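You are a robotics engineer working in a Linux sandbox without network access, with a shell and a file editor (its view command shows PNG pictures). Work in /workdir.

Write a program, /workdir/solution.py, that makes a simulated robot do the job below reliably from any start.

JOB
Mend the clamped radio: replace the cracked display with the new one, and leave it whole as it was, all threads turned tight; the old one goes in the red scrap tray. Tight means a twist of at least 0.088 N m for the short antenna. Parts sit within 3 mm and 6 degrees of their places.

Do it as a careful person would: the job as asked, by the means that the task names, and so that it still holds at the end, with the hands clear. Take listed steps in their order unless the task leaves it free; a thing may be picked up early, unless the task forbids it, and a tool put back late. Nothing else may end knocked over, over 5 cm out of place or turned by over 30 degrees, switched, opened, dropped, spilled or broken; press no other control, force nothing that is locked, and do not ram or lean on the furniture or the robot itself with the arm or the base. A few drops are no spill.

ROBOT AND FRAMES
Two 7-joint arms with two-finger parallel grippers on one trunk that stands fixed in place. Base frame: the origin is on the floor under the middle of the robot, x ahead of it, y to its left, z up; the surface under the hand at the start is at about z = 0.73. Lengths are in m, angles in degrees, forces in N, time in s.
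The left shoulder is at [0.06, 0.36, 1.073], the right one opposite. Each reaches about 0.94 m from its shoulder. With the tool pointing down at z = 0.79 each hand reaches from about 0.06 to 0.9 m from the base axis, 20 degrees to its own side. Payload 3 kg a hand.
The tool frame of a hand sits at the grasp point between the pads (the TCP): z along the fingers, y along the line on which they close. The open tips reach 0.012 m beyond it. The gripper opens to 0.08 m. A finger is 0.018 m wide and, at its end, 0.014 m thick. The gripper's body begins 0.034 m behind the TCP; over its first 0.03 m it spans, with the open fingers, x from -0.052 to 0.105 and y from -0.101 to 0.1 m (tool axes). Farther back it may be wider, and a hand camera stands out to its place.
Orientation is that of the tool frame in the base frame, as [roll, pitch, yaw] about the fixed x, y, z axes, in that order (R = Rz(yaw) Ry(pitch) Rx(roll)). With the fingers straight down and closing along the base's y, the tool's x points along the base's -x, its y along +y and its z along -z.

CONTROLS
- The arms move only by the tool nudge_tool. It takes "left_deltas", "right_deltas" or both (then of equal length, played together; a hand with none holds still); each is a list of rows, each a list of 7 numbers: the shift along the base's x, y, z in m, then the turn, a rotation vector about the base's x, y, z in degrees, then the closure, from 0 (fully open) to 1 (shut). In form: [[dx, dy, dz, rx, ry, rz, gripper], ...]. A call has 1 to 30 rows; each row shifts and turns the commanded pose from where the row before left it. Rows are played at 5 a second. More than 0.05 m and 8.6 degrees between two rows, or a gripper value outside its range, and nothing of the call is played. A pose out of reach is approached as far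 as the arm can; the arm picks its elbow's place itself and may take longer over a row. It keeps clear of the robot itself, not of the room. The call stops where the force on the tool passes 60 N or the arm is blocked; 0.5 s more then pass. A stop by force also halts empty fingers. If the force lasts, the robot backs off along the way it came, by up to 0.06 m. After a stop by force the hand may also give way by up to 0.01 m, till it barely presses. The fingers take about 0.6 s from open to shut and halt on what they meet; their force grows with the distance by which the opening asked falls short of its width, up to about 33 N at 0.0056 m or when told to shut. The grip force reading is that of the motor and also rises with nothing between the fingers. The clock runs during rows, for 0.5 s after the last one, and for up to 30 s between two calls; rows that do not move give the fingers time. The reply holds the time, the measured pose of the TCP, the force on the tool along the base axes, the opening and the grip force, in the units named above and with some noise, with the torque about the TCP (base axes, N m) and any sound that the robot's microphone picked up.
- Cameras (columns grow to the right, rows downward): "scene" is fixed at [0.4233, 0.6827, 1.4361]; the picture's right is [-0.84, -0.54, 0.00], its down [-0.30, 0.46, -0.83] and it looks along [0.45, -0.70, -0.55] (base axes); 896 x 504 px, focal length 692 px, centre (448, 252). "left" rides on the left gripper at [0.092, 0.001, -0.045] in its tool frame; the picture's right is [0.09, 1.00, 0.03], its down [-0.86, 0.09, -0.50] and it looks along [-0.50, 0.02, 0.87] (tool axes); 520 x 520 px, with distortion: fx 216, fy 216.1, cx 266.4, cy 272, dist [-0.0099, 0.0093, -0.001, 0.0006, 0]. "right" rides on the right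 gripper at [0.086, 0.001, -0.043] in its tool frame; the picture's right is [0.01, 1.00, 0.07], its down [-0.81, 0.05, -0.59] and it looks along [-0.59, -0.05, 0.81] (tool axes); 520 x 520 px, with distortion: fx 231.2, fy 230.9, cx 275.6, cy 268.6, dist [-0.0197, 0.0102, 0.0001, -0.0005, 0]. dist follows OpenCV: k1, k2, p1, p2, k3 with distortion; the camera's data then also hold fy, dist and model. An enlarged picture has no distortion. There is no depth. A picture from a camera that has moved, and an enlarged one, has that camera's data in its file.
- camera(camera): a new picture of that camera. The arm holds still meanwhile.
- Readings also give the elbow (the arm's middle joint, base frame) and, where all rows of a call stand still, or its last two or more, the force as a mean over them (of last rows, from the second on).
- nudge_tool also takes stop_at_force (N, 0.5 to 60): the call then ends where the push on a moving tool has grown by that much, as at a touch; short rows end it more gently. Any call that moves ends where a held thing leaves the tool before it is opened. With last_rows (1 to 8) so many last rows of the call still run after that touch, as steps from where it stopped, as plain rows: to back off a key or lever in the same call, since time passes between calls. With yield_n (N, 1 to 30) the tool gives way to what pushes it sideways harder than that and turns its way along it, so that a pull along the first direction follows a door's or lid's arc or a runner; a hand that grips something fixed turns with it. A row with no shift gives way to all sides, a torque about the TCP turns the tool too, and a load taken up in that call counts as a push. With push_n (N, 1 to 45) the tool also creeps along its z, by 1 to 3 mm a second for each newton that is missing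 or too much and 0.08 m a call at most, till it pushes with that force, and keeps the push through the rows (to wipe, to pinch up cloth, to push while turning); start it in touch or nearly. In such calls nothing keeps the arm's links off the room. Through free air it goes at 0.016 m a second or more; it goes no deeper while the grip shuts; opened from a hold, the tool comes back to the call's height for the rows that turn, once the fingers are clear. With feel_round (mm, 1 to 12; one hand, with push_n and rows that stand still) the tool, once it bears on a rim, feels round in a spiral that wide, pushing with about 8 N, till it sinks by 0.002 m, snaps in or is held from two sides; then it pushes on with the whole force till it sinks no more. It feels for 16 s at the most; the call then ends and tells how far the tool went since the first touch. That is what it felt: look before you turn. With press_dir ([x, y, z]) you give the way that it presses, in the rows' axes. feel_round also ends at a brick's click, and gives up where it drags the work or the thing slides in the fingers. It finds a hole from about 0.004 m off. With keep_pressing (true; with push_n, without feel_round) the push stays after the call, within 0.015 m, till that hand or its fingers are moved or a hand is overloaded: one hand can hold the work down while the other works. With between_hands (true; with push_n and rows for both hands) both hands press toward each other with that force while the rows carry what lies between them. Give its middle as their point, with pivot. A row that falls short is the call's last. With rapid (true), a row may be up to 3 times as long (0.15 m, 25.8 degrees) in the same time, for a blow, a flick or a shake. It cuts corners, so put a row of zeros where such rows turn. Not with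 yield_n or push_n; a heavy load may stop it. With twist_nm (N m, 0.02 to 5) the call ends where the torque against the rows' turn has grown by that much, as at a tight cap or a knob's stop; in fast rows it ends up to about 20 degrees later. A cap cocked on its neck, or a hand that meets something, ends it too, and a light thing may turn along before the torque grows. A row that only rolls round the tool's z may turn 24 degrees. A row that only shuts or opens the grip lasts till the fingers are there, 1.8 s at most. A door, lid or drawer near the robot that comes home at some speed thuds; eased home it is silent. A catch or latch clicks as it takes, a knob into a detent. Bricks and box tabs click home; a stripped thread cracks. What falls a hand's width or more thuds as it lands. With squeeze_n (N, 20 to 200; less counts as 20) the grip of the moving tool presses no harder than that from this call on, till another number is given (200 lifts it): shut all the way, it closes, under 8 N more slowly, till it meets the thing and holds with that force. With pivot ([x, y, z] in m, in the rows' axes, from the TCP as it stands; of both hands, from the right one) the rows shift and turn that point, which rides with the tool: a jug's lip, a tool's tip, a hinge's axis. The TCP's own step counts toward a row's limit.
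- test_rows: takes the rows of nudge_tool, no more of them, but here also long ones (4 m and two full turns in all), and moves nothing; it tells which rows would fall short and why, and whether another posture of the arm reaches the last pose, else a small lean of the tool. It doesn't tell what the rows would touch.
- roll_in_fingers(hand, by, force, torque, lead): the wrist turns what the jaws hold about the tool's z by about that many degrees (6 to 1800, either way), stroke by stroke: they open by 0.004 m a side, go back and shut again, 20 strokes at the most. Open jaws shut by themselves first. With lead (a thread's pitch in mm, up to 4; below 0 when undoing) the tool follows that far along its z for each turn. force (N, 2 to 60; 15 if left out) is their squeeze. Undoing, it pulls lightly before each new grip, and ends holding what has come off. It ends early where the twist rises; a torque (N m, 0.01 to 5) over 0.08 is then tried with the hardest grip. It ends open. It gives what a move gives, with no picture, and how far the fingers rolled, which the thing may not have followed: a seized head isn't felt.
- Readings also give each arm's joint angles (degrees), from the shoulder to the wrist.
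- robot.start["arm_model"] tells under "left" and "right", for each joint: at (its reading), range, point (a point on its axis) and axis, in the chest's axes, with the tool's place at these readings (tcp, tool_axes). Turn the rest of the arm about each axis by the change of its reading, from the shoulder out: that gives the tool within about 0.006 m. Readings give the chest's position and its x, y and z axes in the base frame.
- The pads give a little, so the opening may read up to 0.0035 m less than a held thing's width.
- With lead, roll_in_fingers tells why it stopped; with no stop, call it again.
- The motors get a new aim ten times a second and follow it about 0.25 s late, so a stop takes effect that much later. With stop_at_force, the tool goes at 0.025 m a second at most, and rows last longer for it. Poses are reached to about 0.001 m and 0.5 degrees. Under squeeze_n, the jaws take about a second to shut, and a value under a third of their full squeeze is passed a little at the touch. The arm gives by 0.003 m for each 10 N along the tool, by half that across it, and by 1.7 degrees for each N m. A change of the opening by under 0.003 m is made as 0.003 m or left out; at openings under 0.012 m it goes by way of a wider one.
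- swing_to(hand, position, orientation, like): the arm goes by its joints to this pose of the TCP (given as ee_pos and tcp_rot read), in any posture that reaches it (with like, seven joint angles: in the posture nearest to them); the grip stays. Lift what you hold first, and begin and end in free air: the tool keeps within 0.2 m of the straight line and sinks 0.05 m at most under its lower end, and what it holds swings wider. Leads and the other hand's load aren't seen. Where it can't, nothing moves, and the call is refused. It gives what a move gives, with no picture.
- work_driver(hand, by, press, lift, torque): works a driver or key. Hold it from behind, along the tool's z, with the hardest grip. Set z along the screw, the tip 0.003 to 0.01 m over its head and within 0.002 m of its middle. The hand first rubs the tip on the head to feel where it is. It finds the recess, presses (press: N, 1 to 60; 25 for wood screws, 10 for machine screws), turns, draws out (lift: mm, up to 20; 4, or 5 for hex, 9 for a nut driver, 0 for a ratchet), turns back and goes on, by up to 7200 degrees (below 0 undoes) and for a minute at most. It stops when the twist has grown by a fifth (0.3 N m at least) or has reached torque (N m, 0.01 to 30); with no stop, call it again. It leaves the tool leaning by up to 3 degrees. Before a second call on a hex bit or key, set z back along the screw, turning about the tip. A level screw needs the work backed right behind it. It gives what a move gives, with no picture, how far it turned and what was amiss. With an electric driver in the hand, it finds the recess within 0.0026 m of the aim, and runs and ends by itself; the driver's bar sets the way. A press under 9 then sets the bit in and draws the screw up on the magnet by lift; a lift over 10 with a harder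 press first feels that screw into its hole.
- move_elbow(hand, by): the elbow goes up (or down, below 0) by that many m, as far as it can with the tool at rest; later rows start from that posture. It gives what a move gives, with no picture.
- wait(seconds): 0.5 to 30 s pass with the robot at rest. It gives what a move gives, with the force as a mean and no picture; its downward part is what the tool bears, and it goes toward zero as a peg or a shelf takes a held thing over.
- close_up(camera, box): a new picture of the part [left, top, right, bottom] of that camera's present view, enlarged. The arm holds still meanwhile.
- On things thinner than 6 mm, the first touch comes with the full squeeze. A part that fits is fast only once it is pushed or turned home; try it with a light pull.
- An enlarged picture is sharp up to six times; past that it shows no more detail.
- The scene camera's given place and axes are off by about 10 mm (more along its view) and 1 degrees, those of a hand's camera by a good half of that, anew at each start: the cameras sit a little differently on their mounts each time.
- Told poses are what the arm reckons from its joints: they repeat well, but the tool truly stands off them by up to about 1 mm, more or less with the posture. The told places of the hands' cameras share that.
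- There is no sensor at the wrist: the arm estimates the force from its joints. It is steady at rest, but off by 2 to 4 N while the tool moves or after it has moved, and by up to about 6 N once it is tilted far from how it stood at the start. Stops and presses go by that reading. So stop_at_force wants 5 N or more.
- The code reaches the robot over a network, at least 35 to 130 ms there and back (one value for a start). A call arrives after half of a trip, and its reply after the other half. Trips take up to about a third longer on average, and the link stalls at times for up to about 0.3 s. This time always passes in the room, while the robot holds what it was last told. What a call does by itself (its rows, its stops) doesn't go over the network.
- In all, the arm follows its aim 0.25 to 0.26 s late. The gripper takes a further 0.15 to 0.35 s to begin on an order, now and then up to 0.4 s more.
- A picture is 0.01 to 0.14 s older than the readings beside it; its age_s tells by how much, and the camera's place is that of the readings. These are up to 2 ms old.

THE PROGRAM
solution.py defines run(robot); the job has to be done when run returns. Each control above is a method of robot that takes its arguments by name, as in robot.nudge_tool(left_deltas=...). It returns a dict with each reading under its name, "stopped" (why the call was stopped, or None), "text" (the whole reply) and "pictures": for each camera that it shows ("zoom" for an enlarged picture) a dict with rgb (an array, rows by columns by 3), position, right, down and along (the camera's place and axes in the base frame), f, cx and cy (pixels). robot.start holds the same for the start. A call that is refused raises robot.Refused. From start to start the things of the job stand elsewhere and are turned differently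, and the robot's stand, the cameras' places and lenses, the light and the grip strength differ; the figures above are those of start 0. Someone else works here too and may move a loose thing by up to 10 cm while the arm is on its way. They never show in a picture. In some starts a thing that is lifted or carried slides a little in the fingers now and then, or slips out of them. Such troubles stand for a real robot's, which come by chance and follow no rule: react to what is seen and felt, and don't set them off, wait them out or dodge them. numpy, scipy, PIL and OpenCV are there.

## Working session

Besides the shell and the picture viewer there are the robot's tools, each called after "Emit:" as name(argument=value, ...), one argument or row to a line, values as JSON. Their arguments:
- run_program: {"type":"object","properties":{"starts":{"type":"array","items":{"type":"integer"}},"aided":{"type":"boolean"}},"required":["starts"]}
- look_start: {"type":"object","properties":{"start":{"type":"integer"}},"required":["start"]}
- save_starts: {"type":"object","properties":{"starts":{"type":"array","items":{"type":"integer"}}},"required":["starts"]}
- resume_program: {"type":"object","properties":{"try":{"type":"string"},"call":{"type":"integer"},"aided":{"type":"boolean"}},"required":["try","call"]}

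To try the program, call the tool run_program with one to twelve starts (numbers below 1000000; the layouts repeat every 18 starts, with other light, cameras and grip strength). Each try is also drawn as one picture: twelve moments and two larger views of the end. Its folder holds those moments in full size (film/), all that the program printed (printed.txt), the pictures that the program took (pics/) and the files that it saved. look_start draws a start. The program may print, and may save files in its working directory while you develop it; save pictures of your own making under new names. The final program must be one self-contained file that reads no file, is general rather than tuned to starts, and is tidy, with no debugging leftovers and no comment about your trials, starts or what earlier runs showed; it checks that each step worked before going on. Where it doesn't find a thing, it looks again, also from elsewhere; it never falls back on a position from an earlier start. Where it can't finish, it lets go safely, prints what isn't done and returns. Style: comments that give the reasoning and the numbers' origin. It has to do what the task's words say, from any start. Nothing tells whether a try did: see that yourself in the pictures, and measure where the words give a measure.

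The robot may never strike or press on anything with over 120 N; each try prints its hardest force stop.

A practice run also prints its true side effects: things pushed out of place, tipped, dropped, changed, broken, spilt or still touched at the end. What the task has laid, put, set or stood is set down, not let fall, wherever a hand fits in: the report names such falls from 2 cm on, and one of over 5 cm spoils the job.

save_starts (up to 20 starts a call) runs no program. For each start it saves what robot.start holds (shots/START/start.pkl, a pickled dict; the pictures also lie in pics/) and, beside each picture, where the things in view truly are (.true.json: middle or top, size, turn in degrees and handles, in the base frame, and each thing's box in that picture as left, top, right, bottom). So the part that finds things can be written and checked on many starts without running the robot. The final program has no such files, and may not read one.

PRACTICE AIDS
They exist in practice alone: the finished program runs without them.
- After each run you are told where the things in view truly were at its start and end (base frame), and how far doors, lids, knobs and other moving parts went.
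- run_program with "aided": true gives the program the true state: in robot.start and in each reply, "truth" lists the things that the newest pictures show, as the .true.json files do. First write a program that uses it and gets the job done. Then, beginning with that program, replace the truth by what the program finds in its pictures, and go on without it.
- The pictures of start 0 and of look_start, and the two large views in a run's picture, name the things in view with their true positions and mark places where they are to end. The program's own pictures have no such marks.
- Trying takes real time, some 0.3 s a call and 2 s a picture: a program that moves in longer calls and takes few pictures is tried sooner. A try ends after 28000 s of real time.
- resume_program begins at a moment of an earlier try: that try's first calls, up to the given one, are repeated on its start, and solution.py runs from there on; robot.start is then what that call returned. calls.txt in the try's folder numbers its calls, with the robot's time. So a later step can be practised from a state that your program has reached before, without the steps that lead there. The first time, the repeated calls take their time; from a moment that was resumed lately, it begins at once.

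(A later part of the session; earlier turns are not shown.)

```bash
cd /workdir && cat src/a_geometry.py src/c_models.py; cat drop.py; cat build.py; cat ed.py
```

```text
"""Mend the clamped radio: strip it, swap its display and build it up again."""
import contextlib
import copy

import cv2
import numpy as np
from scipy import ndimage
from scipy.spatial import ConvexHull, cKDTree
from scipy.spatial.transform import Rotation

X, Y, Z = np.eye(3)
TABLE = 0.72  # the table's rough height; its true one is found with the radio
HIGH = TABLE + 0.4  # the antenna and the leaflet stand under 0.3 m tall
TRAY_FLOOR = 0.0035  # over the table
TIPS = 0.012  # how far the fingers reach beyond the TCP
CLOCK = [0]  # DEV
def log(*a): print(f"{CLOCK[0]:6.1f}", *[np.round(x, 4) if isinstance(x, np.ndarray) and abs(x).max() < 1.2 else np.round(x, 1) if isinstance(x, np.ndarray) else x for x in a], file=open("log.txt", "a"))  # DEV
np.set_printoptions(suppress=True)  # DEV
import pickle  # DEV
def pack(x): return {"VIEW": {**vars(x), "channels": {}, "rgb": cv2.imencode(".jpg", x.rgb, [1, 97, cv2.IMWRITE_JPEG_SAMPLING_FACTOR, cv2.IMWRITE_JPEG_SAMPLING_FACTOR_444])[1], "usable": cv2.imencode(".png", x.usable)[1]}} if isinstance(x, View) else [pack(y) for y in x] if isinstance(x, (list, tuple)) else x  # DEV
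def keep(tag, x): pickle.dump((tag, CLOCK[0], pack(x)), open("keep.pkl", "ab")); return x  # DEV


class Failed(Exception):
    """A step cannot be done."""


class Mishap(Exception):
    """A step has gone wrong in a way that calls for another try."""


class Lost(Mishap):
    """A thing is not where it was believed to be: it has slipped, or was moved."""

    def __init__(self, thing, hand):
        super().__init__(f"the {thing.name} is not where it should be")
        self.thing, self.near = thing, hand.T[:3, 3]


# ---------------------------------------------------------------------------
# Poses (4 x 4 matrices; metres and degrees)
# ---------------------------------------------------------------------------

def pose(place=(0, 0, 0), turn=(0, 0, 0)):
    """A pose from a place and a rotation vector."""
    T = np.eye(4)
    T[:3, :3] = cv2.Rodrigues(np.radians(np.asarray(turn, float)))[0]
    T[:3, 3] = place
    return T


def inv(T):
    out = np.eye(4)
    out[:3, :3] = T[:3, :3].T
    out[:3, 3] = -T[:3, :3].T @ T[:3, 3]
    return out


def apply(T, points):
    return np.asarray(points) @ T[:3, :3].T + T[:3, 3]


def shifted(T, by):
    return pose(by) @ T


def at_height(T, z):
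    return shifted(T, (z - T[2, 3]) * Z)


def turn_between(A, B):
    """The rotation vector, in base axes, that turns A into B."""
    return Rotation.from_matrix(B[:3, :3] @ A[:3, :3].T).as_rotvec(degrees=True)


def apart(A, B):
    """Distance and angle between two poses."""
    return np.linalg.norm(A[:3, 3] - B[:3, 3]), np.linalg.norm(turn_between(A, B))


def unit(vectors):
    return vectors / (np.linalg.norm(vectors, axis=-1, keepdims=True) + 1e-12)


def dot(a, b):
    return np.sum(a * b, axis=-1, keepdims=True)


def heading(vector):
    return float(np.degrees(np.arctan2(vector[1], vector[0])))


def roll_pitch_yaw(T):
    yaw = heading(T[:3, 0])
    T = pose(turn=-yaw * Z) @ T
    return [heading((T[1, 1], -T[1, 2])), heading((T[0, 0], -T[2, 0])), yaw]


def wrap(angle):
    return (angle + 180) % 360 - 180


def grid(*axes):
    return np.stack(np.meshgrid(*axes, indexing="ij"), -1).reshape(-1, len(axes))


def span(half, step):
    count = int(round(half / step))
    return np.arange(-count, count + 1) * step


def tool_pose(place, yaw=0.0, tilt=0.0):
    """Fingers down with the camera looking toward yaw; tilt swings them that way too."""
    return pose(place, yaw * Z) @ pose(turn=(180 - tilt) * Y)


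# ---------------------------------------------------------------------------
# Pictures
# ---------------------------------------------------------------------------

class View:
    """A picture with its camera: T has the picture's right, down and along as axes."""

    def __init__(self, picture, correction=np.eye(4)):
        self.rgb = np.asarray(picture["rgb"], np.uint8)
        axes = np.column_stack([picture[k] for k in ("right", "down", "along")])
        told = pose(picture["position"])
        told[:3, :3] = Rotation.from_matrix(axes).as_matrix()
        self.T = told @ correction
        self.f = np.array([picture["f"], picture.get("fy", picture["f"])], float)
        # The camera's data count from the picture's corner, arrays from a pixel's middle.
        self.centre = np.array([picture["cx"], picture["cy"]]) - 0.5
        self.dist = picture.get("dist")
        self.size = np.array(self.rgb.shape[1::-1])
        self.usable = np.zeros(self.rgb.shape[:2], np.uint8)
        self.usable[3:-3, 3:-3] = 1
        self.channels = {}

    def channel(self, name):
        """An image that is higher, by some tenths, on things of this colour ("any": all three)."""
        if name not in self.channels:
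            rgb = cv2.GaussianBlur(self.rgb.astype(np.float32), (0, 0), 0.8)
            (r, g, b), grey = cv2.split(rgb), rgb.mean(2)
            if name == "any":
                image = np.sqrt(rgb / 255)
            elif name in ("dark", "light"):
                image = np.sqrt(grey / 255) * (1 if name == "light" else -1)
            else:
                excess = {"red": r - g, "green": g - r, "blue": b - r}
                image = 0.5 * excess[name] / (grey + 30)  # the 30 keeps the grain of black quiet
            self.channels[name] = image
        return self.channels[name]

    def hide(self, points, margin=0.001):
        """Leave out what lies behind a convex body given by its corners."""
        hull = cv2.convexHull(np.round(self.project(points)).astype(np.int32))
        cv2.fillConvexPoly(self.usable, hull, 0)
        width = 1 + 2 * int(np.ceil(margin * self.scale_at(np.mean(points, 0))))
        cv2.polylines(self.usable, [hull], True, 0, width)

    def project(self, points):
        local = apply(inv(self.T), points)
        xy = local[..., :2] / np.maximum(local[..., 2:], 1e-3)
        if self.dist is not None:
            k1, k2, p1, p2, k3 = self.dist
            x, y = xy[..., 0], xy[..., 1]
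            r2 = np.minimum(x * x + y * y, 4.0)  # the polynomial holds inside the picture only
            gain = 1 + r2 * (k1 + r2 * (k2 + r2 * k3))
            xy = np.stack([x * gain + 2 * p1 * x * y + p2 * (r2 + 2 * x * x),
                           y * gain + 2 * p2 * x * y + p1 * (r2 + 2 * y * y)], -1)
        return np.clip(xy * self.f + self.centre, -1e4, 1e4)

    def rays(self, pixels):
        xy = (np.asarray(pixels, float).reshape(-1, 2) - self.centre) / self.f
        if self.dist is not None:
            xy = cv2.undistortPoints(xy[:, None], np.eye(3), np.array(self.dist, float))[:, 0]
        rays = np.column_stack([xy, np.ones(len(xy))]) @ self.T[:3, :3].T
        return rays / np.linalg.norm(rays, axis=1, keepdims=True)

    def on_level(self, pixels, z):
        """Where the rays through these pixels meet the height z."""
        rays = self.rays(pixels)
        return self.T[:3, 3] + rays * ((z - self.T[2, 3]) / np.minimum(rays[:, 2:], -1e-3))

    def scale_at(self, point):
        """Pixels per metre at a point."""
        return self.f[0] / max(apply(inv(self.T), point)[2], 0.02)


def sample(image, pixels, outside=0.0):
    """An image's values at pixels of any array shape, interpolated."""
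    flat = np.asarray(pixels, np.float32).reshape(-1, 2)
    count = len(flat)
    width = min(max(count, 1), 4096)  # remap takes no more than 32767 a side
    flat = np.pad(flat, ((0, -max(count, 1) % width + (count == 0)), (0, 0)))
    values = cv2.remap(image, flat.reshape(-1, width, 2), None, cv2.INTER_LINEAR,
                       borderValue=(outside,) * 3)
    return values.reshape(-1, *image.shape[2:])[:count].reshape(np.shape(pixels)[:-1] + image.shape[2:])


# ---------------------------------------------------------------------------
# Models. Their measures are in mm, read off enlarged pictures.
# ---------------------------------------------------------------------------

def box(xs, ys, zs):
    return grid(xs, ys, zs) / 1000


def turned(profile, count=24):
    """The corners of a round body about z, from (radius, z) pairs."""
    angles = np.arange(count) * 2 * np.pi / count
    return np.array([(r * np.cos(a), r * np.sin(a), z) for r, z in profile for a in angles]) / 1000


def panel(x, half_width, bottom, top):
    """A rectangle on a part's front (x below 0) or back."""
    corners = [(x, -half_width, bottom), (x, half_width, bottom), (x, half_width, top), (x, -half_width, top)]
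    return np.array(corners[::1 if x > 0 else -1]) / 1000


def solid_shape(points, colour):
    shape = Shape()
    shape.solid(points, colour)
    return shape


# A part's frame has its origin in the middle of its foot, x to the back and z up.
# The radio's own frame lies under it on the table.

def housing_shape():
    shape = solid_shape(box((-19.2, 19.2), (-29, 29), (0, 119)), "dark")
    shape.solid(box((-19.4, 19.4), (-30, 30), (119, 120)), "dark")
    shape.mark(turned([(3.5, 120.9)], 12) + (-0.0116, 0.0087, 0), "red")  # lamp
    shape.mark(panel(-19.4, 11, 108.5, 116.5), "light")  # label
    shape.mark(box((-17.5, 17.5), (-27.3, 27.3), [0])[[0, 1, 3, 2]], "dark")  # mouth
    return shape


def display_shape():
    shape = solid_shape(box((-4.8, 4.8), (-21, 21), (0, 40)), "any")  # mirrors the table
    shape.mark(panel(-5.4, 19, 7.9, 37.6), "green")  # screen
    shape.mark(panel(5.2, 17.1, 6.6, 34.4), "green")  # circuit board
    shape.mark(panel(5.4, 6.8, 2.4, 14.5), "red")  # contact tab
    return shape


def knob_shape(profile, colour):
    shape = solid_shape(turned(profile), colour)
    shape.mark(turned([(2.9, 0)], 12)[::-1], "dark")  # bore
    return shape


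def radio_parts():
    """Each part's shape and its place in the radio."""
    antenna = turned([(8.2, 0), (7.8, 16), (6, 82.6), (2.6, 86.3)])
    channel = knob_shape([(7, 0), (7, 17.8), (6.6, 19.3)], "any")
    volume = knob_shape([(8.8, 0), (8.9, 14.7), (8, 16.3)], "dark")
    return {"antenna": (solid_shape(antenna, "dark"), (6.8, 20.2, 155)),
            "volume knob": (volume, (6.8, -20.7, 155.6)),
            "channel knob": (channel, (6.8, -1.8, 155.6)),
            "housing": (housing_shape(), (0, 0, 34)),
            "cracked display": (display_shape(), (-6.8, 0, 104.8))}


def clamp_shape():
    shape = solid_shape(box((-42, 42), (-56.3, 56.3), (0, 10)), "blue")
    shape.solid(box((-28, 30), (-42, 42), (10, 30)), None)  # jaws
    return shape


def chassis_shape():
    """The room that the clamp and the stripped radio take up."""
    shape = clamp_shape()
    shape.solid(box((-12, 12), (-76, 76), (0, 10)), None)  # lugs
    shape.solid(box((30, 58), (-10, 10), (10, 32)), None)  # screw
    shape.solid(box((-18, 18), (-28, 28), (30, 150)), None)
    shape.solid(box((2, 12), (-25, 25), (150, 166)), None)  # shafts
    return shape


def radio_shape():
    """What shows of the whole radio in its clamp."""
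    shape = clamp_shape()
    for name, (part, place) in radio_parts().items():
        if name != "cracked display":
            shape.join(part, pose(np.array(place) / 1000))
    return shape


def tray_shape():
    return solid_shape(np.vstack([box((-45, 45), (-41, 41), (0, 22)), box((-41, 41), (-45, 45), (0, 22))]), "red")


def leaflet_shape():
    """The leaning sheet; its origin is in the middle of its lower edge."""
    return solid_shape(np.vstack([box([0], (-208, 208), [0]), box([140], (-208, 208), [268])]), "any")


def on_finger(points, gap, sign):
    """Tool-frame places of points whose y counts outward from a pad's face."""
    return (points + gap / 2 * Y) * (1, sign, 1)


def pad_shape(gap):
    """Four straight edges of each black pad: tip, seam on the side, seam at the heel, heel."""
    ends = np.array([(6.8, 1.6, 11.6), (6.8, 8.0, 11.6), (9.05, 9.38, 6.8), (9.05, 9.38, -5.1),
                     (8.0, 7.98, -5.68), (-6.0, 7.98, -5.68), (-8.57, 7.3, -5.22), (-8.57, 1.7, -5.22)])
    shape = Shape()
    for sign in (-1, 1):
        for edge in on_finger(ends / 1000, gap, sign)[::-sign].reshape(-1, 2, 3):
            shape.mark(edge, "dark", closed=False)
    return shape


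def finger_bodies(gap):
    """Convex hulls of each finger's tip and of its slanting shank."""
    tip = box((-9.2, 9.2), (0, 14.5), (-7, 12))
    shank = np.vstack([box((-9.5, 9.5), (7, 17), [-5]), box((-11, 11), (17, 34), [-35])])
    return [on_finger(body, gap, sign) for body in (tip, shank) for sign in (-1, 1)]


def mount_correction(told, shots):
    """How a camera is off its told pose in the tool, from (view, gap) shots of its own pads.

    The pads at two openings are a target of known size right at the TCP.
    """
    shifts = grid(span(0.012, 0.001), span(0.012, 0.001), span(0.024, 0.001)) @ told[:3, :3].T
    scenes, score = [], 0
    for view, gap in shots:
        view.T, shape = told, pad_shape(gap)
        score = score + score_shifts([view], shape, shape.points, shifts, 0.001)
        scenes.append((view, shape, lambda x, points=shape.points: apply(pose(x[:3], x[3:]), points)))
    x, support = fit(scenes, [*shifts[score.argmax()], 0, 0, 0], [0.005] * 3 + [1.5] * 3,
                     (0.0015, 0.001, 0.0005, 0.0003))
    return inv(told) @ inv(pose(x[:3], x[3:])) @ told, support


# ---- practice only: let go of parts on purpose, to exercise the recovery
TRUTH, GONE = {}, set()
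_read, _play, _close, _locate = Hand.read, Hand.play, Hand.close, Bench.locate
def truth(name):
    t = TRUTH.get({"housing": "radio housing", "antenna": "short antenna"}.get(name, name))
    return t and (t["centre"], t.get("tilt"), t.get("yaw"), t.get("foot_top_z"), t["when"])
def read(self, reply):
    for t in reply.get("truth") or []:
        TRUTH[t["name"]] = {**t, "when": reply.get("time_s")}
    return _read(self, reply)
def close(self, part, grip):
    self.budget = None
    _close(self, part, grip)
    first = part.name not in TAKEN; TAKEN.add(part.name)
    if part.name not in DROPPED and ("display" in part.name or not first or RNG.random() < 0.5):
        self.budget = RNG.uniform(0.03, 0.45) if part.name == "housing" else RNG.uniform(0.02, 0.36) if "display" in part.name else RNG.uniform(0.02, 0.33)
def play(self, rows, **options):
    if self.load and getattr(self, "budget", None) is not None:
        way = np.cumsum(np.linalg.norm(np.array(rows)[:, :3], axis=1))
        if way[-1] > self.budget and (not options or rows[0][2] > 0):
            k = int(np.searchsorted(way, self.budget)); part = self.load; self.budget = None
            self.load = None
            side = self.side + "_deltas"
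            first = self.deltas(rows[:k])[side]
            self.closure = max(0, 1 - (self.gap + 0.012) / 0.08)
            both = first + self.deltas(list(rows[k:k + 2]) + [np.zeros(6)])[side]
            if len(both) > 30:
                self.robot.nudge_tool(**{side: both[:-15][:30]})
                if both[30:-15]: self.robot.nudge_tool(**{side: both[30:-15]})
                both = both[-15:]
            self.read(self.robot.nudge_tool(**{side: both}))
            DROPPED.add(part.name); self.aim = self.T
            log("DROP", part.name, self.T[:3, 3])
            raise Lost(part, self)
        self.budget -= way[-1]
    return _play(self, rows, **options)
def locate(self, thing, near, views=None):
    keep("bench", self.frozen()); keep("near", near)
    try:
        _locate(self, thing, near, views)
    finally:
        log("TRUTH", thing.name, truth(thing.name), "found", None if thing.T is None else thing.middle)
        keep("truth", (thing.name, truth(thing.name)))
Hand.read, Hand.play, Hand.close, Bench.locate = read, play, close, locate
TAKEN, LAST = set(), None
def run(robot):
    global RNG, DROPPED
    RNG, DROPPED = np.random.default_rng(int(robot.start["pictures"]["left"]["rgb"].sum())), set()
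    repair = Repair(robot)
    for what, *step in repair.steps()[:LAST]:
        try:
            log("=====", what)
            if len(step) > 1 and step[1] in GONE: continue
            repair.persist(*step)
            if LAST == 6 and what.startswith("take off"):
                part = repair.parts[step[1]]
                repair.persist(lambda: (repair.fetch(part), repair.park(repair.left)))
                log("PARKED", part.name, truth(part.name), part.middle)
        except (Failed, robot.Refused) as error:
            log("FAILED", what, error); print("FAILED", error)
            GONE.update(t.name for t in repair.missing); repair.missing.clear()
            with contextlib.suppress(Failed, Mishap, robot.Refused):
                repair.withdraw()
import glob,sys
s=''.join(open(f).read() for f in sorted(glob.glob('/workdir/src/*.py')))
if 'final' in sys.argv: s=''.join(l for l in s.splitlines(True) if not l.rstrip().endswith('# DEV'))
for a in sys.argv[1:]:
    if a.endswith('.py'): s+='\n\n'+open(a).read()
compile(s,'solution.py','exec'); open('/workdir/solution.py','w').write(s); print(len(s.splitlines()),'lines')
def sub(letter,old,new,count=1):
    import glob
    f,=glob.glob(f'/workdir/src/{letter}_*.py'); s=open(f).read()
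    assert old in s, ('missing',old[:70])
    assert count==0 or s.count(old)==count, ('count',s.count(old),old[:70])
    open(f,'w').write(s.replace(old,new))
def cut(letter,a,b,new):
    import glob
    f,=glob.glob(f'/workdir/src/{letter}_*.py'); s=open(f).read()
    i=s.index(a); j=s.index(b,i+1) if b else len(s)
    open(f,'w').write(s[:i]+new+s[j:])
```

```bash
cd /workdir && cat src/b_fit.py
```

```text
# ---------------------------------------------------------------------------
# Fitting a model's edges to pictures
# ---------------------------------------------------------------------------

class Shape:
    """Convex solids, seen by their silhouettes, and flat marks, seen by their borders."""

    def __init__(self):
        self.points = np.zeros((0, 3))
        self.solids = []
        self.marks = []

    def add(self, points):
        first = len(self.points)
        self.points = np.vstack([self.points, points])
        return np.arange(first, len(self.points))

    def solid(self, points, colour):
        """With no colour the solid only hides the others."""
        self.solids.append((self.add(points), colour))

    def mark(self, points, colour, closed=True):
        """The corners run anticlockwise as seen from outside; two make a lone edge."""
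        self.marks.append((self.add(points), colour, closed))

    def join(self, other, T):
        index = self.add(apply(T, other.points))
        self.solids += [(index[i], colour) for i, colour in other.solids]
        self.marks += [(index[i], colour, closed) for i, colour, closed in other.marks]

    def scaled(self, scale):
        shape = copy.copy(self)
        shape.points = self.points * scale
        return shape

    def only(self, marks):
        shape = copy.copy(self)
        shape.solids, shape.marks = [], marks
        return shape

    @property
    def size(self):
        return np.ptp(self.points, axis=0)

    @property
    def middle(self):
        return (self.points.min(0) + self.points.max(0)) / 2


def within(hull, pixels):
    """Which pixels lie inside a convex polygon that runs anticlockwise in the picture."""
    sides = np.roll(hull, -1, 0) - hull
    away = pixels[:, None] - hull
    return (sides[:, 0] * away[..., 1] - sides[:, 1] * away[..., 0] <= 0).all(1)


def fall_off(image, pixels, step):
    return sample(image, pixels - step, np.nan) - sample(image, pixels + step, np.nan)


class Outline:
    """Samples along the edges of a placed shape that one view should show."""

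    def __init__(self, view, shape, points, spacing):
        pixels = view.project(points).astype(np.float32)
        hulls = [i[cv2.convexHull(pixels[i], clockwise=True, returnPoints=False)[:, 0]]
                 for i, _ in shape.solids]
        paths = [(np.append(hull, hull[0]), colour, n)
                 for n, (hull, (_, colour)) in enumerate(zip(hulls, shape.solids)) if colour]
        for i, colour, closed in shape.marks:
            normal = np.cross(points[i[1]] - points[i[0]], points[i[-1]] - points[i[1]])
            sight = view.T[:3, 3] - points[i[0]]
            if normal @ sight >= 0.15 * np.linalg.norm(normal) * np.linalg.norm(sight):
                paths.append((np.append(i, i[0]) if closed else i, colour, None))
        self.view = view
        self.scale = view.scale_at(points.mean(0))
        self.unseen = 0
        rows, self.colours = [np.zeros((0, 8))], sorted({colour for _, colour, _ in paths})
        for path, colour, own in paths:
            steps = np.diff(pixels[path], axis=0)
            lengths = np.linalg.norm(steps, axis=1) + 1e-6
            ends = np.cumsum(lengths)
            count = int(np.clip(ends[-1] / (spacing * self.scale), 4, 400))
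            along = (np.arange(count) + 0.5) * ends[-1] / count
            k = np.searchsorted(ends, along)
            share = 1 - (ends[k] - along) / lengths[k]
            at = pixels[path[k]] + share[:, None] * steps[k]
            outward = np.column_stack([-steps[k, 1], steps[k, 0]]) / lengths[k, None]
            keep = sample(view.usable, at) > 0
            self.unseen += min(count - keep.sum(), 40)
            if own is not None:
                for n, hull in enumerate(hulls):
                    if n != own:
                        keep &= ~within(pixels[hull], at + 2 * outward)
            rows.append(np.column_stack([path[k], path[k + 1], share, at, outward,
                                         np.full(count, self.colours.index(colour))])[keep])
        rows = np.vstack(rows)
        self.first, self.second = rows[:, 0].astype(int), rows[:, 1].astype(int)
        self.share, self.outward, self.colour = rows[:, 2:3], rows[:, 5:7], rows[:, 7]

    def __len__(self):
        return len(self.first)

    def points(self, corners):
        return corners[self.first] * (1 - self.share) + corners[self.second] * self.share

    def contrast(self, pixels, step, breadth=0):
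        """How much each sample's colour falls off from step pixels inside to as many outside.

        pixels has the shape (..., samples, 2); breadth averages along the edge.
        """
        out = np.zeros(pixels.shape[:-1], np.float32)
        for n, colour in enumerate(self.colours):
            mine, image = self.colour == n, self.view.channel(colour)
            across, along = self.outward[mine], self.outward[mine, ::-1] * (1, -1)
            at = np.array([pixels[..., mine, :] + 2 * k * along for k in range(-breadth, breadth + 1)])
            drop = fall_off(image, at, step * across).mean(0)
            if colour == "any":  # clutter changes as much along the edge as across it
                stray = fall_off(image, at, step * along).mean(0)
                drop = np.linalg.norm(drop, axis=-1) - np.linalg.norm(stray, axis=-1)
            out[..., mine] = drop
        return np.nan_to_num(out)

    def nearest_edges(self, corners, reach):
        """The best edge across each sample, and whether it is a clear one."""
        at = self.view.project(self.points(corners))
        half = max(3, int(reach * self.scale))
        offsets = np.arange(-half - 1, half + 2)
        across = at + offsets[:, None, None] * self.outward
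        drop = self.contrast(across, 1.25, 1) * sample(self.view.usable, across)
        nearness = 1 - 0.5 * (offsets[1:-1, None] / half) ** 2
        best = 1 + np.argmax(drop[1:-1] * nearness, axis=0)
        before, peak, after = (drop[best + n, np.arange(len(at))] for n in (-1, 0, 1))
        fine = np.clip(0.5 * (after - before) / np.maximum(2 * peak - before - after, 1e-6), -1, 1)
        clear = (peak > 0.025) & (peak >= before) & (peak >= after)  # grain gives up to 0.015
        return at + (offsets[best] + fine)[:, None] * self.outward, clear


def score_shifts(views, shape, points, shifts, slack):
    """How well the shape, moved by each shift, shows in the views: 0 not at all, 1 fully.

    Its colour has to fall off from slack inside each edge to slack outside of it.
    """
    total, count = np.zeros(len(shifts)), 0
    for view in views:
        outline = Outline(view, shape, points, 0.002 + 1.5 * slack)
        count += len(outline) + outline.unseen / 2  # a scrap of outline matches too easily
        if len(outline):
            at = view.project(outline.points(points) + shifts[:, None])
            drop = outline.contrast(at, max(1.5, slack * outline.scale))
            total += np.tanh(drop / 0.12).sum(1)
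    return total / max(count, 12)


def evidence(view, shape, T):
    """A vote on which way round a shape lies: a mark counts for T where it shows, against it where not."""
    points = apply(T, shape.points)
    shifts = grid(span(2, 1), span(2, 1), [0]) @ view.T[:3, :3].T * min(0.001, shape.size.max() / 50)
    votes = np.zeros(len(shifts))
    for mark in shape.marks:
        outline = Outline(view, shape.only([mark]), points, 0.001)
        if len(outline):
            drop = outline.contrast(view.project(outline.points(points) + shifts[:, None]), 0.001 * outline.scale)
            votes += (np.tanh(drop / 0.06) - 0.4).sum(1) / (len(outline) + outline.unseen)
    return votes.max()


def fit(scenes, start, spread, reaches):
    """Least-squares fit of parameters to edges, searched in ever narrower bands.

    Each scene is (view, shape, place), where place(parameters) gives the shape's
    points in the base frame. spread is how far each parameter may lie from start.
    Returns the parameters and the share of the samples that lie on an edge.
    """
    start, spread = np.asarray(start, float), np.asarray(spread, float)
    x, support = np.zeros(len(start)), 0.0
    for reach in reaches:
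        matches, clear = [], []
        for view, shape, place in scenes:
            corners = place(start + x * spread)
            outline = Outline(view, shape, corners, 0.001)
            if len(outline):
                edges, good = outline.nearest_edges(corners, reach)
                matches.append((outline, place, edges))
                clear.append(good)
        if sum(map(len, clear)) < 10:
            return start, 0.0
        clear = np.concatenate(clear)

        def misfit(x):
            return np.concatenate([
                ((o.view.project(o.points(place(start + x * spread))) - edges) * o.outward).sum(1) / o.scale
                for o, place, edges in matches])

        error = misfit(x)
        slopes = np.column_stack([(misfit(x + 0.01 * e) - error) / 0.01 for e in np.eye(len(x))])
        step = np.zeros(len(x))
        for width in reach * np.array([0.6, 0.4, 0.25, 0.25, 0.25]):
            # An edge is good to about 0.15 mm; far ones belong to something else.
            weight = clear / (1 + ((error + slopes @ step) / width) ** 2) ** 2 / 0.00015 ** 2
            step = np.linalg.solve(slopes.T * weight @ slopes + np.eye(len(x)),
                                   -slopes.T @ (weight * error) - x)
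        x = x + step
        support = np.mean(clear & (np.abs(error + slopes @ step) < 0.6 * reach))
    return start + x * spread, support


def refine(views, shape, T, slop, reaches, stretches=np.zeros((0, 3))):
    """Fit a shape's pose, and its scale along the given stretches.

    slop is how far T may be off: three shifts and three turns about the shape's middle.
    Returns the support, the pose and the scale.
    """
    moves, middle = np.diag(slop)[np.nonzero(slop)], apply(T, shape.middle)

    def placed(x):
        move = x[:len(moves)] @ moves
        return pose(middle + move[:3], move[3:]) @ shifted(T, -middle), 1 + x[len(moves):] @ stretches

    def points(x):
        T, scale = placed(x)
        return apply(T, shape.points * scale)

    count = len(moves) + len(stretches)
    x, support = fit([(view, shape, points) for view in views], np.zeros(count), np.ones(count), reaches)
    return (support, *placed(x))


def search(views, shape, turns, places, slack, count=1, spacing=0, bonus=0):
    """The best (score, pose) pairs of all these turns at all these places.

    They lie at least spacing apart; with no spacing, each has another turn.
    """
    scores = np.zeros((len(turns), len(places)))
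    # An outline changes little within 0.1 m, so places are scored tile by tile.
    tiles = np.floor((places - places.min(0)) / 0.1) @ (1, 100, 10000)
    for tile in np.unique(tiles):
        mine = tiles == tile
        middle = places[mine].mean(0)
        for n, T in enumerate(turns):
            scores[n, mine] = score_shifts(views, shape, apply(T, shape.points) + middle,
                                           places[mine] - middle, slack)
    scores += bonus
    found = []
    while len(found) < count and scores.max() > -np.inf:
        n, k = np.unravel_index(scores.argmax(), scores.shape)
        found.append((scores[n, k], shifted(turns[n], places[k])))
        if spacing:
            scores[:, np.linalg.norm(places - places[k], axis=1) < spacing] = -np.inf
        else:
            scores[n] = -np.inf
    return found


def narrow(views, shape, T, step, level=True):
    """Home in on a pose that is good to about step, with ever finer searches."""
    radius = np.ptp(apply(T, shape.points)[:, :2], axis=0).max() / 2
    while step > 0.0015:
        step /= 2
        middle, steps = apply(T, shape.middle), span(2 * step, step)
        turns = [pose(turn=np.degrees(s / radius) * Z) @ shifted(T, -middle) for s in steps]
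        (_, T), = search(views, shape, turns, middle + grid(steps, steps, [0] if level else steps), step)
    return T


def confirm(view, shape, poses, slop, reaches):
    """The (support, pose) of a fit from the first pose, or from another if that is clearly better."""
    fits = [refine([view], shape, T, slop, reaches)[:2] for T in poses]
    matched = [support * len(Outline(view, shape, apply(T, shape.points), 0.001)) for support, T in fits]
    return best(other for other, length in zip(fits, matched)
                if other is fits[0] or (other[0] > fits[0][0] + 0.12 and length > 1.2 * matched[0]))


def best(results):
    """Of tuples that begin with a score, the one with the highest."""
    return max(results, key=lambda result: result[0])
```

```bash
cd /workdir && ls runs | tail -14; cat win.sh lg.sh; grep -n "" runs/034_start39/log.txt | sed -n 1,140p | cut -c1-200
```

```text
033_start32
033_start33
034_start18
034_start34
034_start35
034_start36
034_start39
034_start40
034_start41
034_start44
034_start45
034_start55
034_start56
034_start57
#!/bin/bash
awk -v a=$2 -v b=$3 '$1+0>=a && $1+0<=b' runs/${1/_/_start}/log.txt | grep -v "untwist\|ways\|roll guess\|route\|candidate [a-z ]* 0.[0-3]\|TRUTH" | sed 's/  */ /g' | cut -c1-${4:-130}
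#!/bin/bash
# lg.sh RUN PATTERN : grep the logs of a run
for d in $(ls -d runs/$1_start* | sort -t t -k3 -n); do grep -E "$2" $d/log.txt | cut -c1-${3:-150} | sed "s/^/${d#runs/*_start} /"; done
1:   0.0 ===== find the radio, the tray and the new display
2:   4.7 untwist [-4.1, -21.5, -26.0] [-18.2, -20.0, -10.2] 0.0003
3:   8.7 untwist [-4.7, -21.6, -25.3] [-18.4, -19.8, -10.0] 0.0005
4:  13.6 mount left [  0.2   2.7 -12.3] 0.92
5:  28.0 radio 0.68 [0.6192 0.0528 0.7296] [0.9815 0.9815 0.9858]
6:  44.6 radio 0.7 [0.6185 0.0526 0.7282] -1.5 [1.0004 1.0004 0.991 ]
7:  44.6 leaflet 0.69 [0.8224 0.0966 0.7282] [1.0252 0.9771 1.0194]
8:  57.3 level 0.7259 1.0062
9:  57.3 tray size [0.0786 0.0962 0.022 ]
10:  57.3 locate scrap tray 0.86 [ 0.505  -0.0983  0.7259]
11:  57.3 TRUTH scrap tray ([0.503, -0.098, 0.736], 0, 93.0, [0.726, 0.747], 47.5) found [ 0.505  -0.0983  0.7369]
12:  81.4 untwist [26.7, 23.5, 32.0] [48.5, 20.6, 4.5] 0.0003
13:  95.0   ways [0.69 0.57 0.51 0.49 0.5  0.47 0.48 0.48] [ 1.3  0.5  0.1  0.  -0.5 -0.9 -0.6 -0.5]
14:  95.0   candidate new display 0.69 0.0 4 [0.683  0.1277 0.746 ] [0. 0. 1.] -128
15:  95.0   candidate new display 0.13 0.0 4 [0.7586 0.2341 0.7313] [ 0.3661 -0.9306  0.    ] -69
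16:  95.0   candidate new display 0.16 0.0 5 [0.5734 0.3647 0.7469] [-0.4951  0.8689  0.    ] 30
17:  95.0   candidate new display 0.24 0.0 5 [ 0.6856 -0.1306  0.746 ] [0. 0. 1.] -142
18:  95.0   candidate new display 0.26 0.0 5 [ 0.6811 -0.1425  0.746 ] [0. 0. 1.] 35
19:  95.0   candidate new display 0.23 0.0 4 [0.6182 0.0447 0.8862] [-0.9999  0.0115  0.    ] -181
20:  95.0 locate new display 0.69 [0.683  0.1277 0.7259]
21:  95.0 TRUTH new display ([0.681, 0.127, 0.746], 0, 142.0, [0.726, 0.766], None) found [0.683  0.1277 0.746 ]
22:  95.0 ===== take off the antenna
23: 127.5 close antenna 0.0135 0.0164 1
24: 128.4 pulled antenna [-0.1339  0.1076 -0.1843] [ 0.2053  0.1946 -0.1482]
25: 195.3 roll {} -890.0 0.0226 [-0.8 -0.7  1.6]
26: 205.3 close antenna 0.0135 0.0164 1
27: 213.7 !! None it has come off its thread and is still held [0.6256 0.0727 0.9546]
28: 213.7 roll {} -170.0 0.0135 [-0.2  0.1  6.5]
29: 215.8 hold antenna 0.76 [ 0.1116  0.0611 -0.6992] [-0. -0. -0.]
30: 215.8 plan antenna 5 0.0
31: 215.8 placing antenna left [0.53   0.2899 0.7914] [  0.   0. -60.]
32: 215.8 route 26 26 26 26 26 26 26 26 26 26 26 26 26 10 10 10 10 10 10 10 10
33: 218.0 !! thud, thud None [0.6112 0.1058 0.9869]
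34: 218.0 DROP antenna [0.6112 0.1058 0.9869]
35: 218.0 RECOVER the antenna is not where it should be
36: 228.5 seat antenna 0.1 [ 1.7 -1.4  3.1]
37: 257.6   candidate antenna 0.27 0.25 2 [0.5719 0.4923 0.7693] [0. 0. 1.] 37
38: 257.6   candidate antenna 0.2 0.0 5 [ 0.6445 -0.1403  0.7341] [0.8035 0.5953 0.    ] 37
39: 257.6   candidate antenna 0.09 0.0 5 [0.7852 0.2535 0.7341] [0.6518 0.7584 0.    ] 49
40: 257.6   candidate antenna 0.13 0.0 4 [0.5283 0.45   0.7341] [-0.0535  0.9986  0.    ] -267
41: 257.6   candidate antenna 0.12 0.0 5 [0.5507 0.3922 0.7341] [-0.6748  0.738   0.    ] -228
42: 257.6   ways [0.62 0.31] [0. 0.]
43: 257.6   candidate antenna 0.62 0.0 5 [0.6171 0.0977 0.7794] [0. 0. 1.] -33
44: 257.6 locate antenna 0.62 [0.6171 0.0977 0.736 ]
45: 257.6 TRUTH antenna ([0.615, 0.097, 0.779], 0, -128.0, [0.736, 0.822], None) found [0.6171 0.0977 0.7794]
46: 257.6 ===== take off the volume knob
47: 273.5 close volume knob 0.0172 0.0178 1
48: 274.4 pulled volume knob [-0.3976  0.2089 -0.0571] [ 0.1946 -0.2053 -0.1489]
49: 276.8 !! pop None [0.6242 0.0317 0.932 ]
50: 276.8 hold volume knob 0.91 [-0.2089 -0.0622  0.8402] [0. 0. 0.]
51: 276.8 plan volume knob 17 0.1
52: 276.8 placing volume knob left [0.6802 0.2102 0.7406] [  -0.    0. -120.]
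53: 276.8 route 22 22 22 22 22 22 22 22 22 22 5 5
54: 281.3 hold volume knob 0.62 [ 0.1066  0.0406 -0.024 ] [-0.  0. -0.]
55: 286.1 set down volume knob -0.0
56: 288.5 still volume knob 0.91 [-0.5571  0.7032  0.    ] 0.0
57: 288.5   ways [0.65 0.56 0.48 0.71 0.39 0.36] [ 0.  -0.4 -0.2  0.   0.   0. ]
58: 288.5 ===== take off the channel knob
59: 297.7 close channel knob 0.0135 0.014 1
60: 298.7 pulled channel knob [-0.3765 -0.0917  0.5429] [ 0.1026  0.0973 -0.1485]
61: 301.1 !! pop None [0.6253 0.0505 0.9324]
62: 301.1 hold channel knob 0.92 [-0.8 -0.   1.3] [ 0. -0.  0.]
63: 301.1 plan channel knob 16 0.0
64: 301.1 placing channel knob left [0.6295 0.2506 0.7415] [  0.   0. -45.]
65: 301.1 route 21 21 21 21 21 21 21 21 21 21 5 5 5
66: 305.8 hold channel knob 0.79 [ 0.0444  0.0209 -0.0335] [ 0. -0.  0.]
67: 310.5 set down channel knob -0.4
68: 312.8 still channel knob 0.91 [-1.4  1.3  0. ] 0.0
69: 312.8   ways [0.67 0.59 0.47 0.58 0.17 0.2 ] [ 0.  -0.1 -0.2  0.   0.   0. ]
70: 312.8 ===== take off the housing
71: 325.8 close housing 0.0598 0.06 1
72: 326.9 pulled housing [-0.1219 -0.3641 -0.6528] [ 0.0973 -0.1026 -0.1485]
73: 336.1 hold housing 0.69 [ 0.5676 -0.0425  0.1161] [ 0.1 -0.  -0. ]
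74: 336.1 plan housing 7 0.0
75: 336.1 placing housing left [0.5302 0.2795 0.8349] [  0.  -0. -60.]
76: 336.1 route 30 30 30 30 30 30 30 14 14 14 14 14 14 14 14
77: 340.1 DROP housing [0.5742 0.1656 0.8675]
78: 340.1 RECOVER the housing is not where it should be
79: 390.6   ways [0.84 0.8  0.71 0.73] [ 0.6  0.1 -1.6 -2. ]
80: 390.6   candidate housing 0.84 0.0 5 [0.5162 0.1988 0.7453] [-0.8671  0.4981  0.    ] -30
81: 390.6   ways [0.85 0.8  0.71 0.74] [ 0.6  0.1 -1.6 -2. ]
82: 390.6   candidate housing 0.85 0.0 5 [0.5163 0.1988 0.7453] [-0.8669  0.4985  0.    ] -30
83: 390.6   ways [0.84 0.78 0.69 0.73] [ 0.6  0.1 -1.6 -2. ]
84: 390.6   candidate housing 0.84 0.0 5 [0.5163 0.1987 0.7453] [-0.8669  0.4985  0.    ] -30
85: 390.6   ways [0.85 0.83 0.72 0.74] [ 0.6  0.1 -1.6 -1.9]
86: 390.6   candidate housing 0.85 0.0 5 [0.5163 0.1988 0.7453] [-0.8668  0.4986  0.    ] -30
87: 390.6   ways [0.85 0.79 0.7  0.75] [ 0.6  0.1 -1.6 -2. ]
88: 390.6   candidate housing 0.85 0.0 5 [0.5164 0.1987 0.7453] [-0.8673  0.4978  0.    ] -30
89: 390.6   ways [0.56 0.55 0.51 0.53] [-0.1 -0.1 -0.5 -1.3]
90: 390.6   candidate housing 0.56 0.0 5 [0.5255 0.1934 0.7453] [-0.8669  0.4985  0.    ] -30
91: 390.6 locate housing 0.85 [0.5691 0.1685 0.7453]
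92: 390.6 TRUTH housing ([0.514, 0.199, 0.745], 90, -120.0, [0.726, 0.765], None) found [0.5164 0.1987 0.7453]
93: 390.6 ===== put the cracked display in the tray
94: 428.6 close cracked display 0.0416 0.042 1
95: 429.6 pulled cracked display [-0.3229 -0.4377  0.5093] [-0.0052 -0.1999 -0.0486]
96: 434.6 hold cracked display 0.97 [ 1.3 -0.   1.3] [0.1 0.1 0. ]
97: 434.6 plan cracked display 8 0.7
98: 434.6 placing cracked display left [ 0.5026 -0.0969  0.7663] [ -0.  -0. -30.]
99: 434.6 route 23 23 23 23 23 23 23 23 23 23 23 8
100: 439.0 DROP cracked display [ 0.5027 -0.0977  0.8018]
101: 439.0 RECOVER the cracked display is not where it should be
102: 484.8   ways [0.58 0.47 0.37 0.36 0.29 0.31 0.39 0.32] [ 5.4  0.2  1.5  1.8 -1.5 -2.1  1.1  1.2]
103: 484.8   candidate cracked display 0.58 0.0 5 [ 0.4938 -0.0787  0.7348] [-0.9907  0.136   0.    ] -8
104: 484.8   candidate cracked display 0.24 0.0 4 [ 0.557  -0.0791  0.746 ] [ 0. -0. -1.] -177
105: 484.8   candidate cracked display 0.26 0.0 4 [ 0.5571 -0.0817  0.746 ] [ 0. -0. -1.] -177
106: 484.8   ways [0.35 0.31 0.35 0.35 0.23 0.3  0.19 0.2 ] [ 1.6  0.9  0.8 -0.   0.2 -0.2 -3.6 -2.9]
107: 484.8   candidate cracked display 0.35 0.0 5 [ 0.4861 -0.0798  0.7348] [ 0.9913 -0.1314  0.    ] -8
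108: 484.8   candidate cracked display 0.17 0.0 5 [ 0.6934 -0.1222  0.746 ] [-0.  0. -1.] 34
109: 484.8   ways [0.63 0.47 0.38 0.36 0.28 0.29 0.39 0.31] [ 5.4  0.2  1.5  1.8 -1.1 -2.2  1.1  1.5]
110: 484.8   candidate cracked display 0.63 0.0 5 [ 0.4935 -0.0793  0.7348] [-0.9895  0.1445  0.    ] -8
111: 484.8 locate cracked display 0.63 [ 0.5134 -0.0822  0.7348]
112: 484.8 TRUTH cracked display ([0.491, -0.079, 0.735], 90, -98.0, [0.729, 0.74], None) found [ 0.4935 -0.0793  0.7348]
113: 518.1 untwist [4.7, -23.9, -36.2] [-16.0, -20.2, -12.6] 0.0006
114: 518.1 plan cracked display 706 12.5
115: 518.1 pick cracked display left [ 0.4776 -0.077   0.745 ] [ -0.  -0. -83.]
116: 525.0 untwist [18.7, 15.6, 29.5] [40.3, 13.8, 6.4] 0.0006
117: 526.9 still cracked display 0.77 [-2.6  0.6  0. ] 1.0
118: 526.9   ways [0.58 0.41 0.29 0.28 0.2  0.2  0.34 0.28] [ 1.1  0.1  0.3  0.3 -0.3 -0.6  0.2  0.2]
119: 533.0 RECOVER the cracked display is not where it should be
120: 580.9   ways [0.61 0.44 0.36 0.39 0.28 0.28 0.32 0.29] [ 5.4  0.2  1.5  2.  -1.1 -1.8  1.   1.5]
121: 580.9   candidate cracked display 0.61 0.0 5 [ 0.4944 -0.0804  0.7348] [-0.9917  0.1284  0.    ] -7
122: 580.9   candidate cracked display 0.21 0.0 4 [ 0.5553 -0.0728  0.746 ] [0. 0. 1.] 3
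123: 580.9   candidate cracked display 0.16 0.0 5 [ 0.4619 -0.0772  0.7469] [0.2343 0.9722 0.    ] -14
124: 580.9   candidate cracked display 0.22 0.0 4 [ 0.5567 -0.0936  0.746 ] [0. 0. 1.] -177
125: 580.9   ways [0.34 0.28 0.36 0.36 0.22 0.26 0.2  0.19] [ 1.6  0.8  1.   0.5  0.1 -0.2 -3.6 -2.9]
126: 580.9   candidate cracked display 0.34 0.0 5 [ 0.4869 -0.0805  0.7348] [ 0.9925 -0.1221  0.    ] -7
127: 580.9   ways [0.61 0.43 0.34 0.36 0.25 0.27 0.31 0.25] [ 5.4  0.2  1.5  1.8 -1.3 -2.   1.1  1. ]
128: 580.9   candidate cracked display 0.61 0.0 5 [ 0.4945 -0.0799  0.7348] [-0.9856  0.1691  0.    ] -10
129: 580.9 locate cracked display 0.61 [ 0.5144 -0.0829  0.7348]
130: 580.9 TRUTH cracked display ([0.492, -0.08, 0.735], 90, -97.0, [0.729, 0.74], None) found [ 0.4944 -0.0804  0.7348]
131: 613.8 untwist [7.3, -24.5, -39.1] [-16.0, -20.2, -12.6] 0.0005
132: 613.8 plan cracked display 691 12.8
133: 613.8 pick cracked display left [ 0.4784 -0.0783  0.745 ] [ 10.   1. -82.]
134: 620.8 untwist [15.2, 22.7, 37.1] [41.4, 18.7, 7.2] 0.0003
135: 622.8 still cracked display 0.85 [-3.   0.4  0. ] 0.4
136: 622.8   ways [0.64 0.42 0.27 0.29 0.21 0.22 0.28 0.25] [ 1.1  0.1  0.3  0.3 -0.4 -0.6  0.3  0.1]
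137: 628.7 RECOVER the cracked display is not where it should be
138: 677.0   ways [0.61 0.46 0.31 0.31 0.26 0.24 0.35 0.31] [ 5.4  0.2  1.7  1.7 -1.7 -2.6  1.1  1.3]
139: 677.0   candidate cracked display 0.61 0.0 5 [ 0.4943 -0.08    0.7348] [-0.9908  0.1353  0.    ] -8
140: 677.0   candidate cracked display 0.19 0.0 5 [ 0.5596 -0.0912  0.746 ] [ 0. -0. -1.] -177
```

```bash
cd /workdir && for d in runs/0*_start*; do if [ -f $d/log.txt ] && ! grep -q "TRUTH" $d/log.txt; then grep -H "RECOVER the cracked" $d/log.txt | head -2 | cut -c1-120; grep -H "fallen into" $d/printed.txt; fi; done; ./win.sh 034_39 1250 3000 150 | grep -v candidate | head -150
```

```text
runs/027_start46/log.txt: 295.3 RECOVER the cracked display is not where it should be
runs/027_start52/log.txt: 320.5 RECOVER the cracked display is not where it should be
1250.2 still housing 0.89 [-2.2 0.4 0. ] 0.0
1258.9 close housing 0.0601 0.06 1
1260.1 plan housing 8 2.5
1260.1 placing housing left [0.4504 0.1107 0.7867] [-69. 40. 60.]
1268.1 hold housing 0.59 [ 1.2 0.4 -0.2] [-0.2 0. -0.3]
1272.8 set down housing 0.5
1275.5 still housing 0.77 [-0.2176 -0.6587 0. ] 0.1
1275.5 pick housing left [0.4492 0.1102 0.8355] [ 0. 0. 60.]
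1280.2 still housing 0.9 [-0.0892 -1.0163 0. ] 0.3
1288.4 close housing 0.0601 0.06 1
1294.7 hold housing 0.76 [0.4183 0.0981 0.2436] [ 0. -0.1 0. ]
1308.3 slide housing [0. 0.] [ 0.7 -0.8 0.1]
1312.0 still housing 0.8 [ 0.9209 -0.7068 0. ] 0.1
1312.0 ===== fit the channel knob
1312.0 pick channel knob left [0.6311 0.2496 0.7399] [ -0. 0. -45.]
1316.3 still channel knob 0.94 [-1.3 1.1 0. ] 0.0
1325.0 close channel knob 0.0135 0.014 1
1328.2 DROP channel knob [0.6302 0.2094 0.8286]
1328.2 RECOVER the channel knob is not where it should be
1362.8 locate channel knob 0.63 [0.6436 0.1698 0.7329]
1372.5 plan channel knob 224 11.6
1372.5 pick channel knob left [0.6511 0.1636 0.7411] [-23. 19. 50.]
1378.5 still channel knob 0.81 [-2.8 -1.1 0. ] 0.4
1385.9 close channel knob 0.0195 0.0194 1
1387.1 plan channel knob 14 9.6
1387.1 placing channel knob left [0.6 0.21 0.7413] [-21. -21. 135.]
1392.7 hold channel knob 0.88 [ 3.3 0. -1.9] [ 0. -0. 0.]
1397.3 set down channel knob 3.3
1399.6 still channel knob 0.82 [-1.3 1.3 0. ] 0.2
1406.2 plan channel knob 770 3.7
1406.2 pick channel knob left [0.6042 0.2112 0.7411] [ -21. 21. -135.]
1414.8 still channel knob 0.87 [0.2 2.9 0. ] 0.3
1414.8 RECOVER the channel knob lies another way round
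1422.5 plan channel knob 735 9.0
1422.5 pick channel knob left [0.597 0.2068 0.7411] [ -0. 0. -135.]
1430.7 still channel knob 0.71 [0.334 0.454 0. ] 0.7
1436.4 close channel knob 0.013 0.014 1
1437.5 plan channel knob 18 9.0
1437.5 placing channel knob left [0.5531 0.2531 0.7413] [ 0. 0. 45.]
1445.5 hold channel knob 0.54 [-0.0001 -0.0016 0.0973] [-0. 0. -0.]
1450.1 set down channel knob -0.5
1452.4 still channel knob 0.78 [-0.6775 -0.7633 0. ] 1.3
1458.3 plan channel knob 1148 3.7
1458.3 pick channel knob left [0.5529 0.2525 0.7411] [ -21. 21. -135.]
1468.8 still channel knob 0.89 [1.088 1.1681 0. ] 0.1
1475.6 close channel knob 0.013 0.014 1
1476.8 plan channel knob 19 3.2
1476.8 placing channel knob left [0.6079 0.2077 0.7424] [-48. -13. 105.]
1478.8 !! None stopped in row 6 (left hand): the held thing left the tool; the commanded pose is now the [0.5564 0.2498 0.8126]
1478.8 RECOVER the channel knob is not where it should be
1513.6 locate channel knob 0.79 [0.5839 0.3011 0.7329]
1522.2 plan channel knob 795 3.7
1522.2 pick channel knob left [0.5763 0.2893 0.7411] [ 42. -27. -123.]
1532.5 still channel knob 0.8 [-1.0807 1.0437 0. ] 0.7
1540.0 close channel knob 0.013 0.014 1
1541.2 plan channel knob 19 2.5
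1541.2 placing channel knob left [0.615 0.205 0.7423] [ -21. 21. -135.]
1547.0 hold channel knob 0.95 [ 2.2 0. -1.8] [ 0. 0. -0.]
1551.5 set down channel knob 0.2
1553.8 still channel knob 1.0 [1.2 0.5 0. ] 0.0
1553.8 pick channel knob left [0.6135 0.2027 0.7399] [ 0. -0. -135.]
1556.1 still channel knob 0.92 [ 0.0022 -0.0823 0. ] 0.0
1563.4 close channel knob 0.0133 0.014 1
1569.6 hold channel knob 1.0 [-1.4 0. 0.3] [ 0. -0. 0.]
1573.5 slide channel knob [0. 0.] [ 0.3 -0.4 10.1]
1577.6 slide channel knob [ 0.4 -0.7] [ 0.3 -0.3 9.8]
1581.7 slide channel knob [0.8 0. ] [ 0.6 -0.3 9.9]
1587.6 slide channel knob [-0.4 -0.7] [ 0. -0. 1.3]
1598.1 !! snap stopped in row 17 (left hand): the force on the tool changed by as much as was asked; the [0.6261 0.0496 0.914 ]
1598.1 press channel knob 48 1.2 4.6
1598.9 still channel knob 0.95 [0.2388 0.706 0. ] 0.0
1598.9 ===== fit the volume knob
1598.9 pick volume knob left [0.6813 0.2092 0.7399] [ -0. -0. -120.]
1603.2 still volume knob 0.86 [1.2 1. 0. ] 0.0
1610.8 close volume knob 0.0174 0.0178 1
1614.2 !! thud None [0.672 0.1804 0.9045]
1614.2 DROP volume knob [0.672 0.1804 0.9045]
1614.2 RECOVER the volume knob is not where it should be
1648.5 locate volume knob 0.7 [0.6834 0.1746 0.7259]
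1648.5 pick volume knob left [0.6834 0.1746 0.7399] [ -0. -0. -84.]
1657.7 still volume knob 0.91 [-2. -1. 0.] 0.0
1665.0 close volume knob 0.0169 0.0178 1
1672.9 hold volume knob 0.94 [ 0.1982 -0.0913 0.2688] [ 0. -0. -0.]
1677.5 slide volume knob [0. 0.] [ 0.3 -0.5 1.2]
1688.3 !! snap stopped in row 18 (left hand): the force on the tool changed by as much as was asked; the [0.6253 0.0309 0.911 ]
1688.3 press volume knob 48 0.8 4.5
1689.0 still volume knob 0.68 [-0.2378 0.437 0. ] 0.0
1689.0 ===== fit the antenna
1695.0 plan antenna 78 3.8
1695.0 pick antenna left [0.6171 0.0977 0.8008] [-60. 0. 90.]
1705.8 still antenna 0.0 [0. 0. 0.] 0.0
1705.8 RECOVER the antenna is not where it should be
1719.6 seat antenna 0.07 [1.5 1.2 2.9]
1751.7 locate antenna 0.6 [0.6175 0.0974 0.736 ]
1760.2 plan antenna 204 5.6
1760.2 pick antenna left [0.6175 0.0974 0.8008] [-58. 16. 75.]
1767.5 still antenna 0.6 [-3.6 -1.4 0. ] 0.0
1770.3 off 0.009457388222313214 1.464363670266469 [3.6, 37.1, 8.9, 106.8, 65.1, 63.6, 41.3] [29.5 -5.1 -4.4]
1770.3 RECOVER the left hand did not get where it was sent
1775.8 !! pop, pop None [0.4407 0.5572 0.9992]
1775.8 off 0.00936856445780251 1.5183462140708195 [-16.7, -21.8, -12.4, 159.1, 8.8, 24.4, -36.7] [ 0.1 -0.5 0.1]
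1775.8 RECOVER the left hand did not get where it was sent
1775.8 plan antenna 294 7.2
1775.8 pick antenna right [0.6112 0.1007 0.8063] [-43. -25. 120.]
1785.9 still antenna 0.61 [0.5269 1.1432 0. ] 0.0
1798.1 close antenna 0.0125 0.0164 1
1799.3 plan antenna 6 1.4
1799.3 placing antenna right [0.5246 0.28 0.797 ] [ -0. -50. 180.]
1804.7 !! thud, thud stopped in row 22 (right hand): the held thing left the tool; the commanded pose is now th [0.544 0.2338 0.8276]
1804.7 RECOVER the antenna is not where it should be
1845.1 locate antenna 0.83 [0.5553 0.2074 0.7341]
1852.6 plan antenna 324 2.6
1852.6 pick antenna right [0.5173 0.2283 0.741 ] [-24. -44. 151.]
1863.1 still antenna 0.81 [-2.8 -0.7 0. ] 1.3
1871.3 close antenna 0.014 0.0164 1
1872.4 plan antenna 6 1.2
1872.4 placing antenna right [0.5382 0.2831 0.7693] [ 39. -10. 75.]
1879.4 hold antenna 0.56 [-0.5645 0.237 0.5124] [ 0.2 0. -0. ]
1884.0 set down antenna -0.2
1886.6 still antenna 0.91 [ 0.4835 -0.5895 0. ] 0.0
1893.1 pick antenna left [0.54 0.2902 0.7917] [ -0. -0. -15.]
1897.6 still antenna 0.87 [ 2.2 -1.7 0. ] 0.0
1906.7 close antenna 0.0133 0.0164 1
1916.9 hold antenna 0.49 [-1.5 0.1 -0.9] [-0.1 -0. -0. ]
1921.3 slide antenna [0. 0.] [-0.4 -0.4 2.8]
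1994.9 !! None the twist at the wrist rose to the torque asked for [0.6252 0.0721 0.9475]
1994.9 roll {'torque': 0.1} 1002.0 0.0221 [-1.6 -1.2 0.5]
2007.0 !! None the twist at the wrist rose to the torque asked for [0.6252 0.0721 0.9476]
2007.0 roll {'torque': 0.14} 1.0 0.0221 [-1.6 -1.2 0.6]
2010.7 still antenna 0.6 [ 0.7494 -0.7588 0. ] 0.0
2010.7 ===== take the hands away
```

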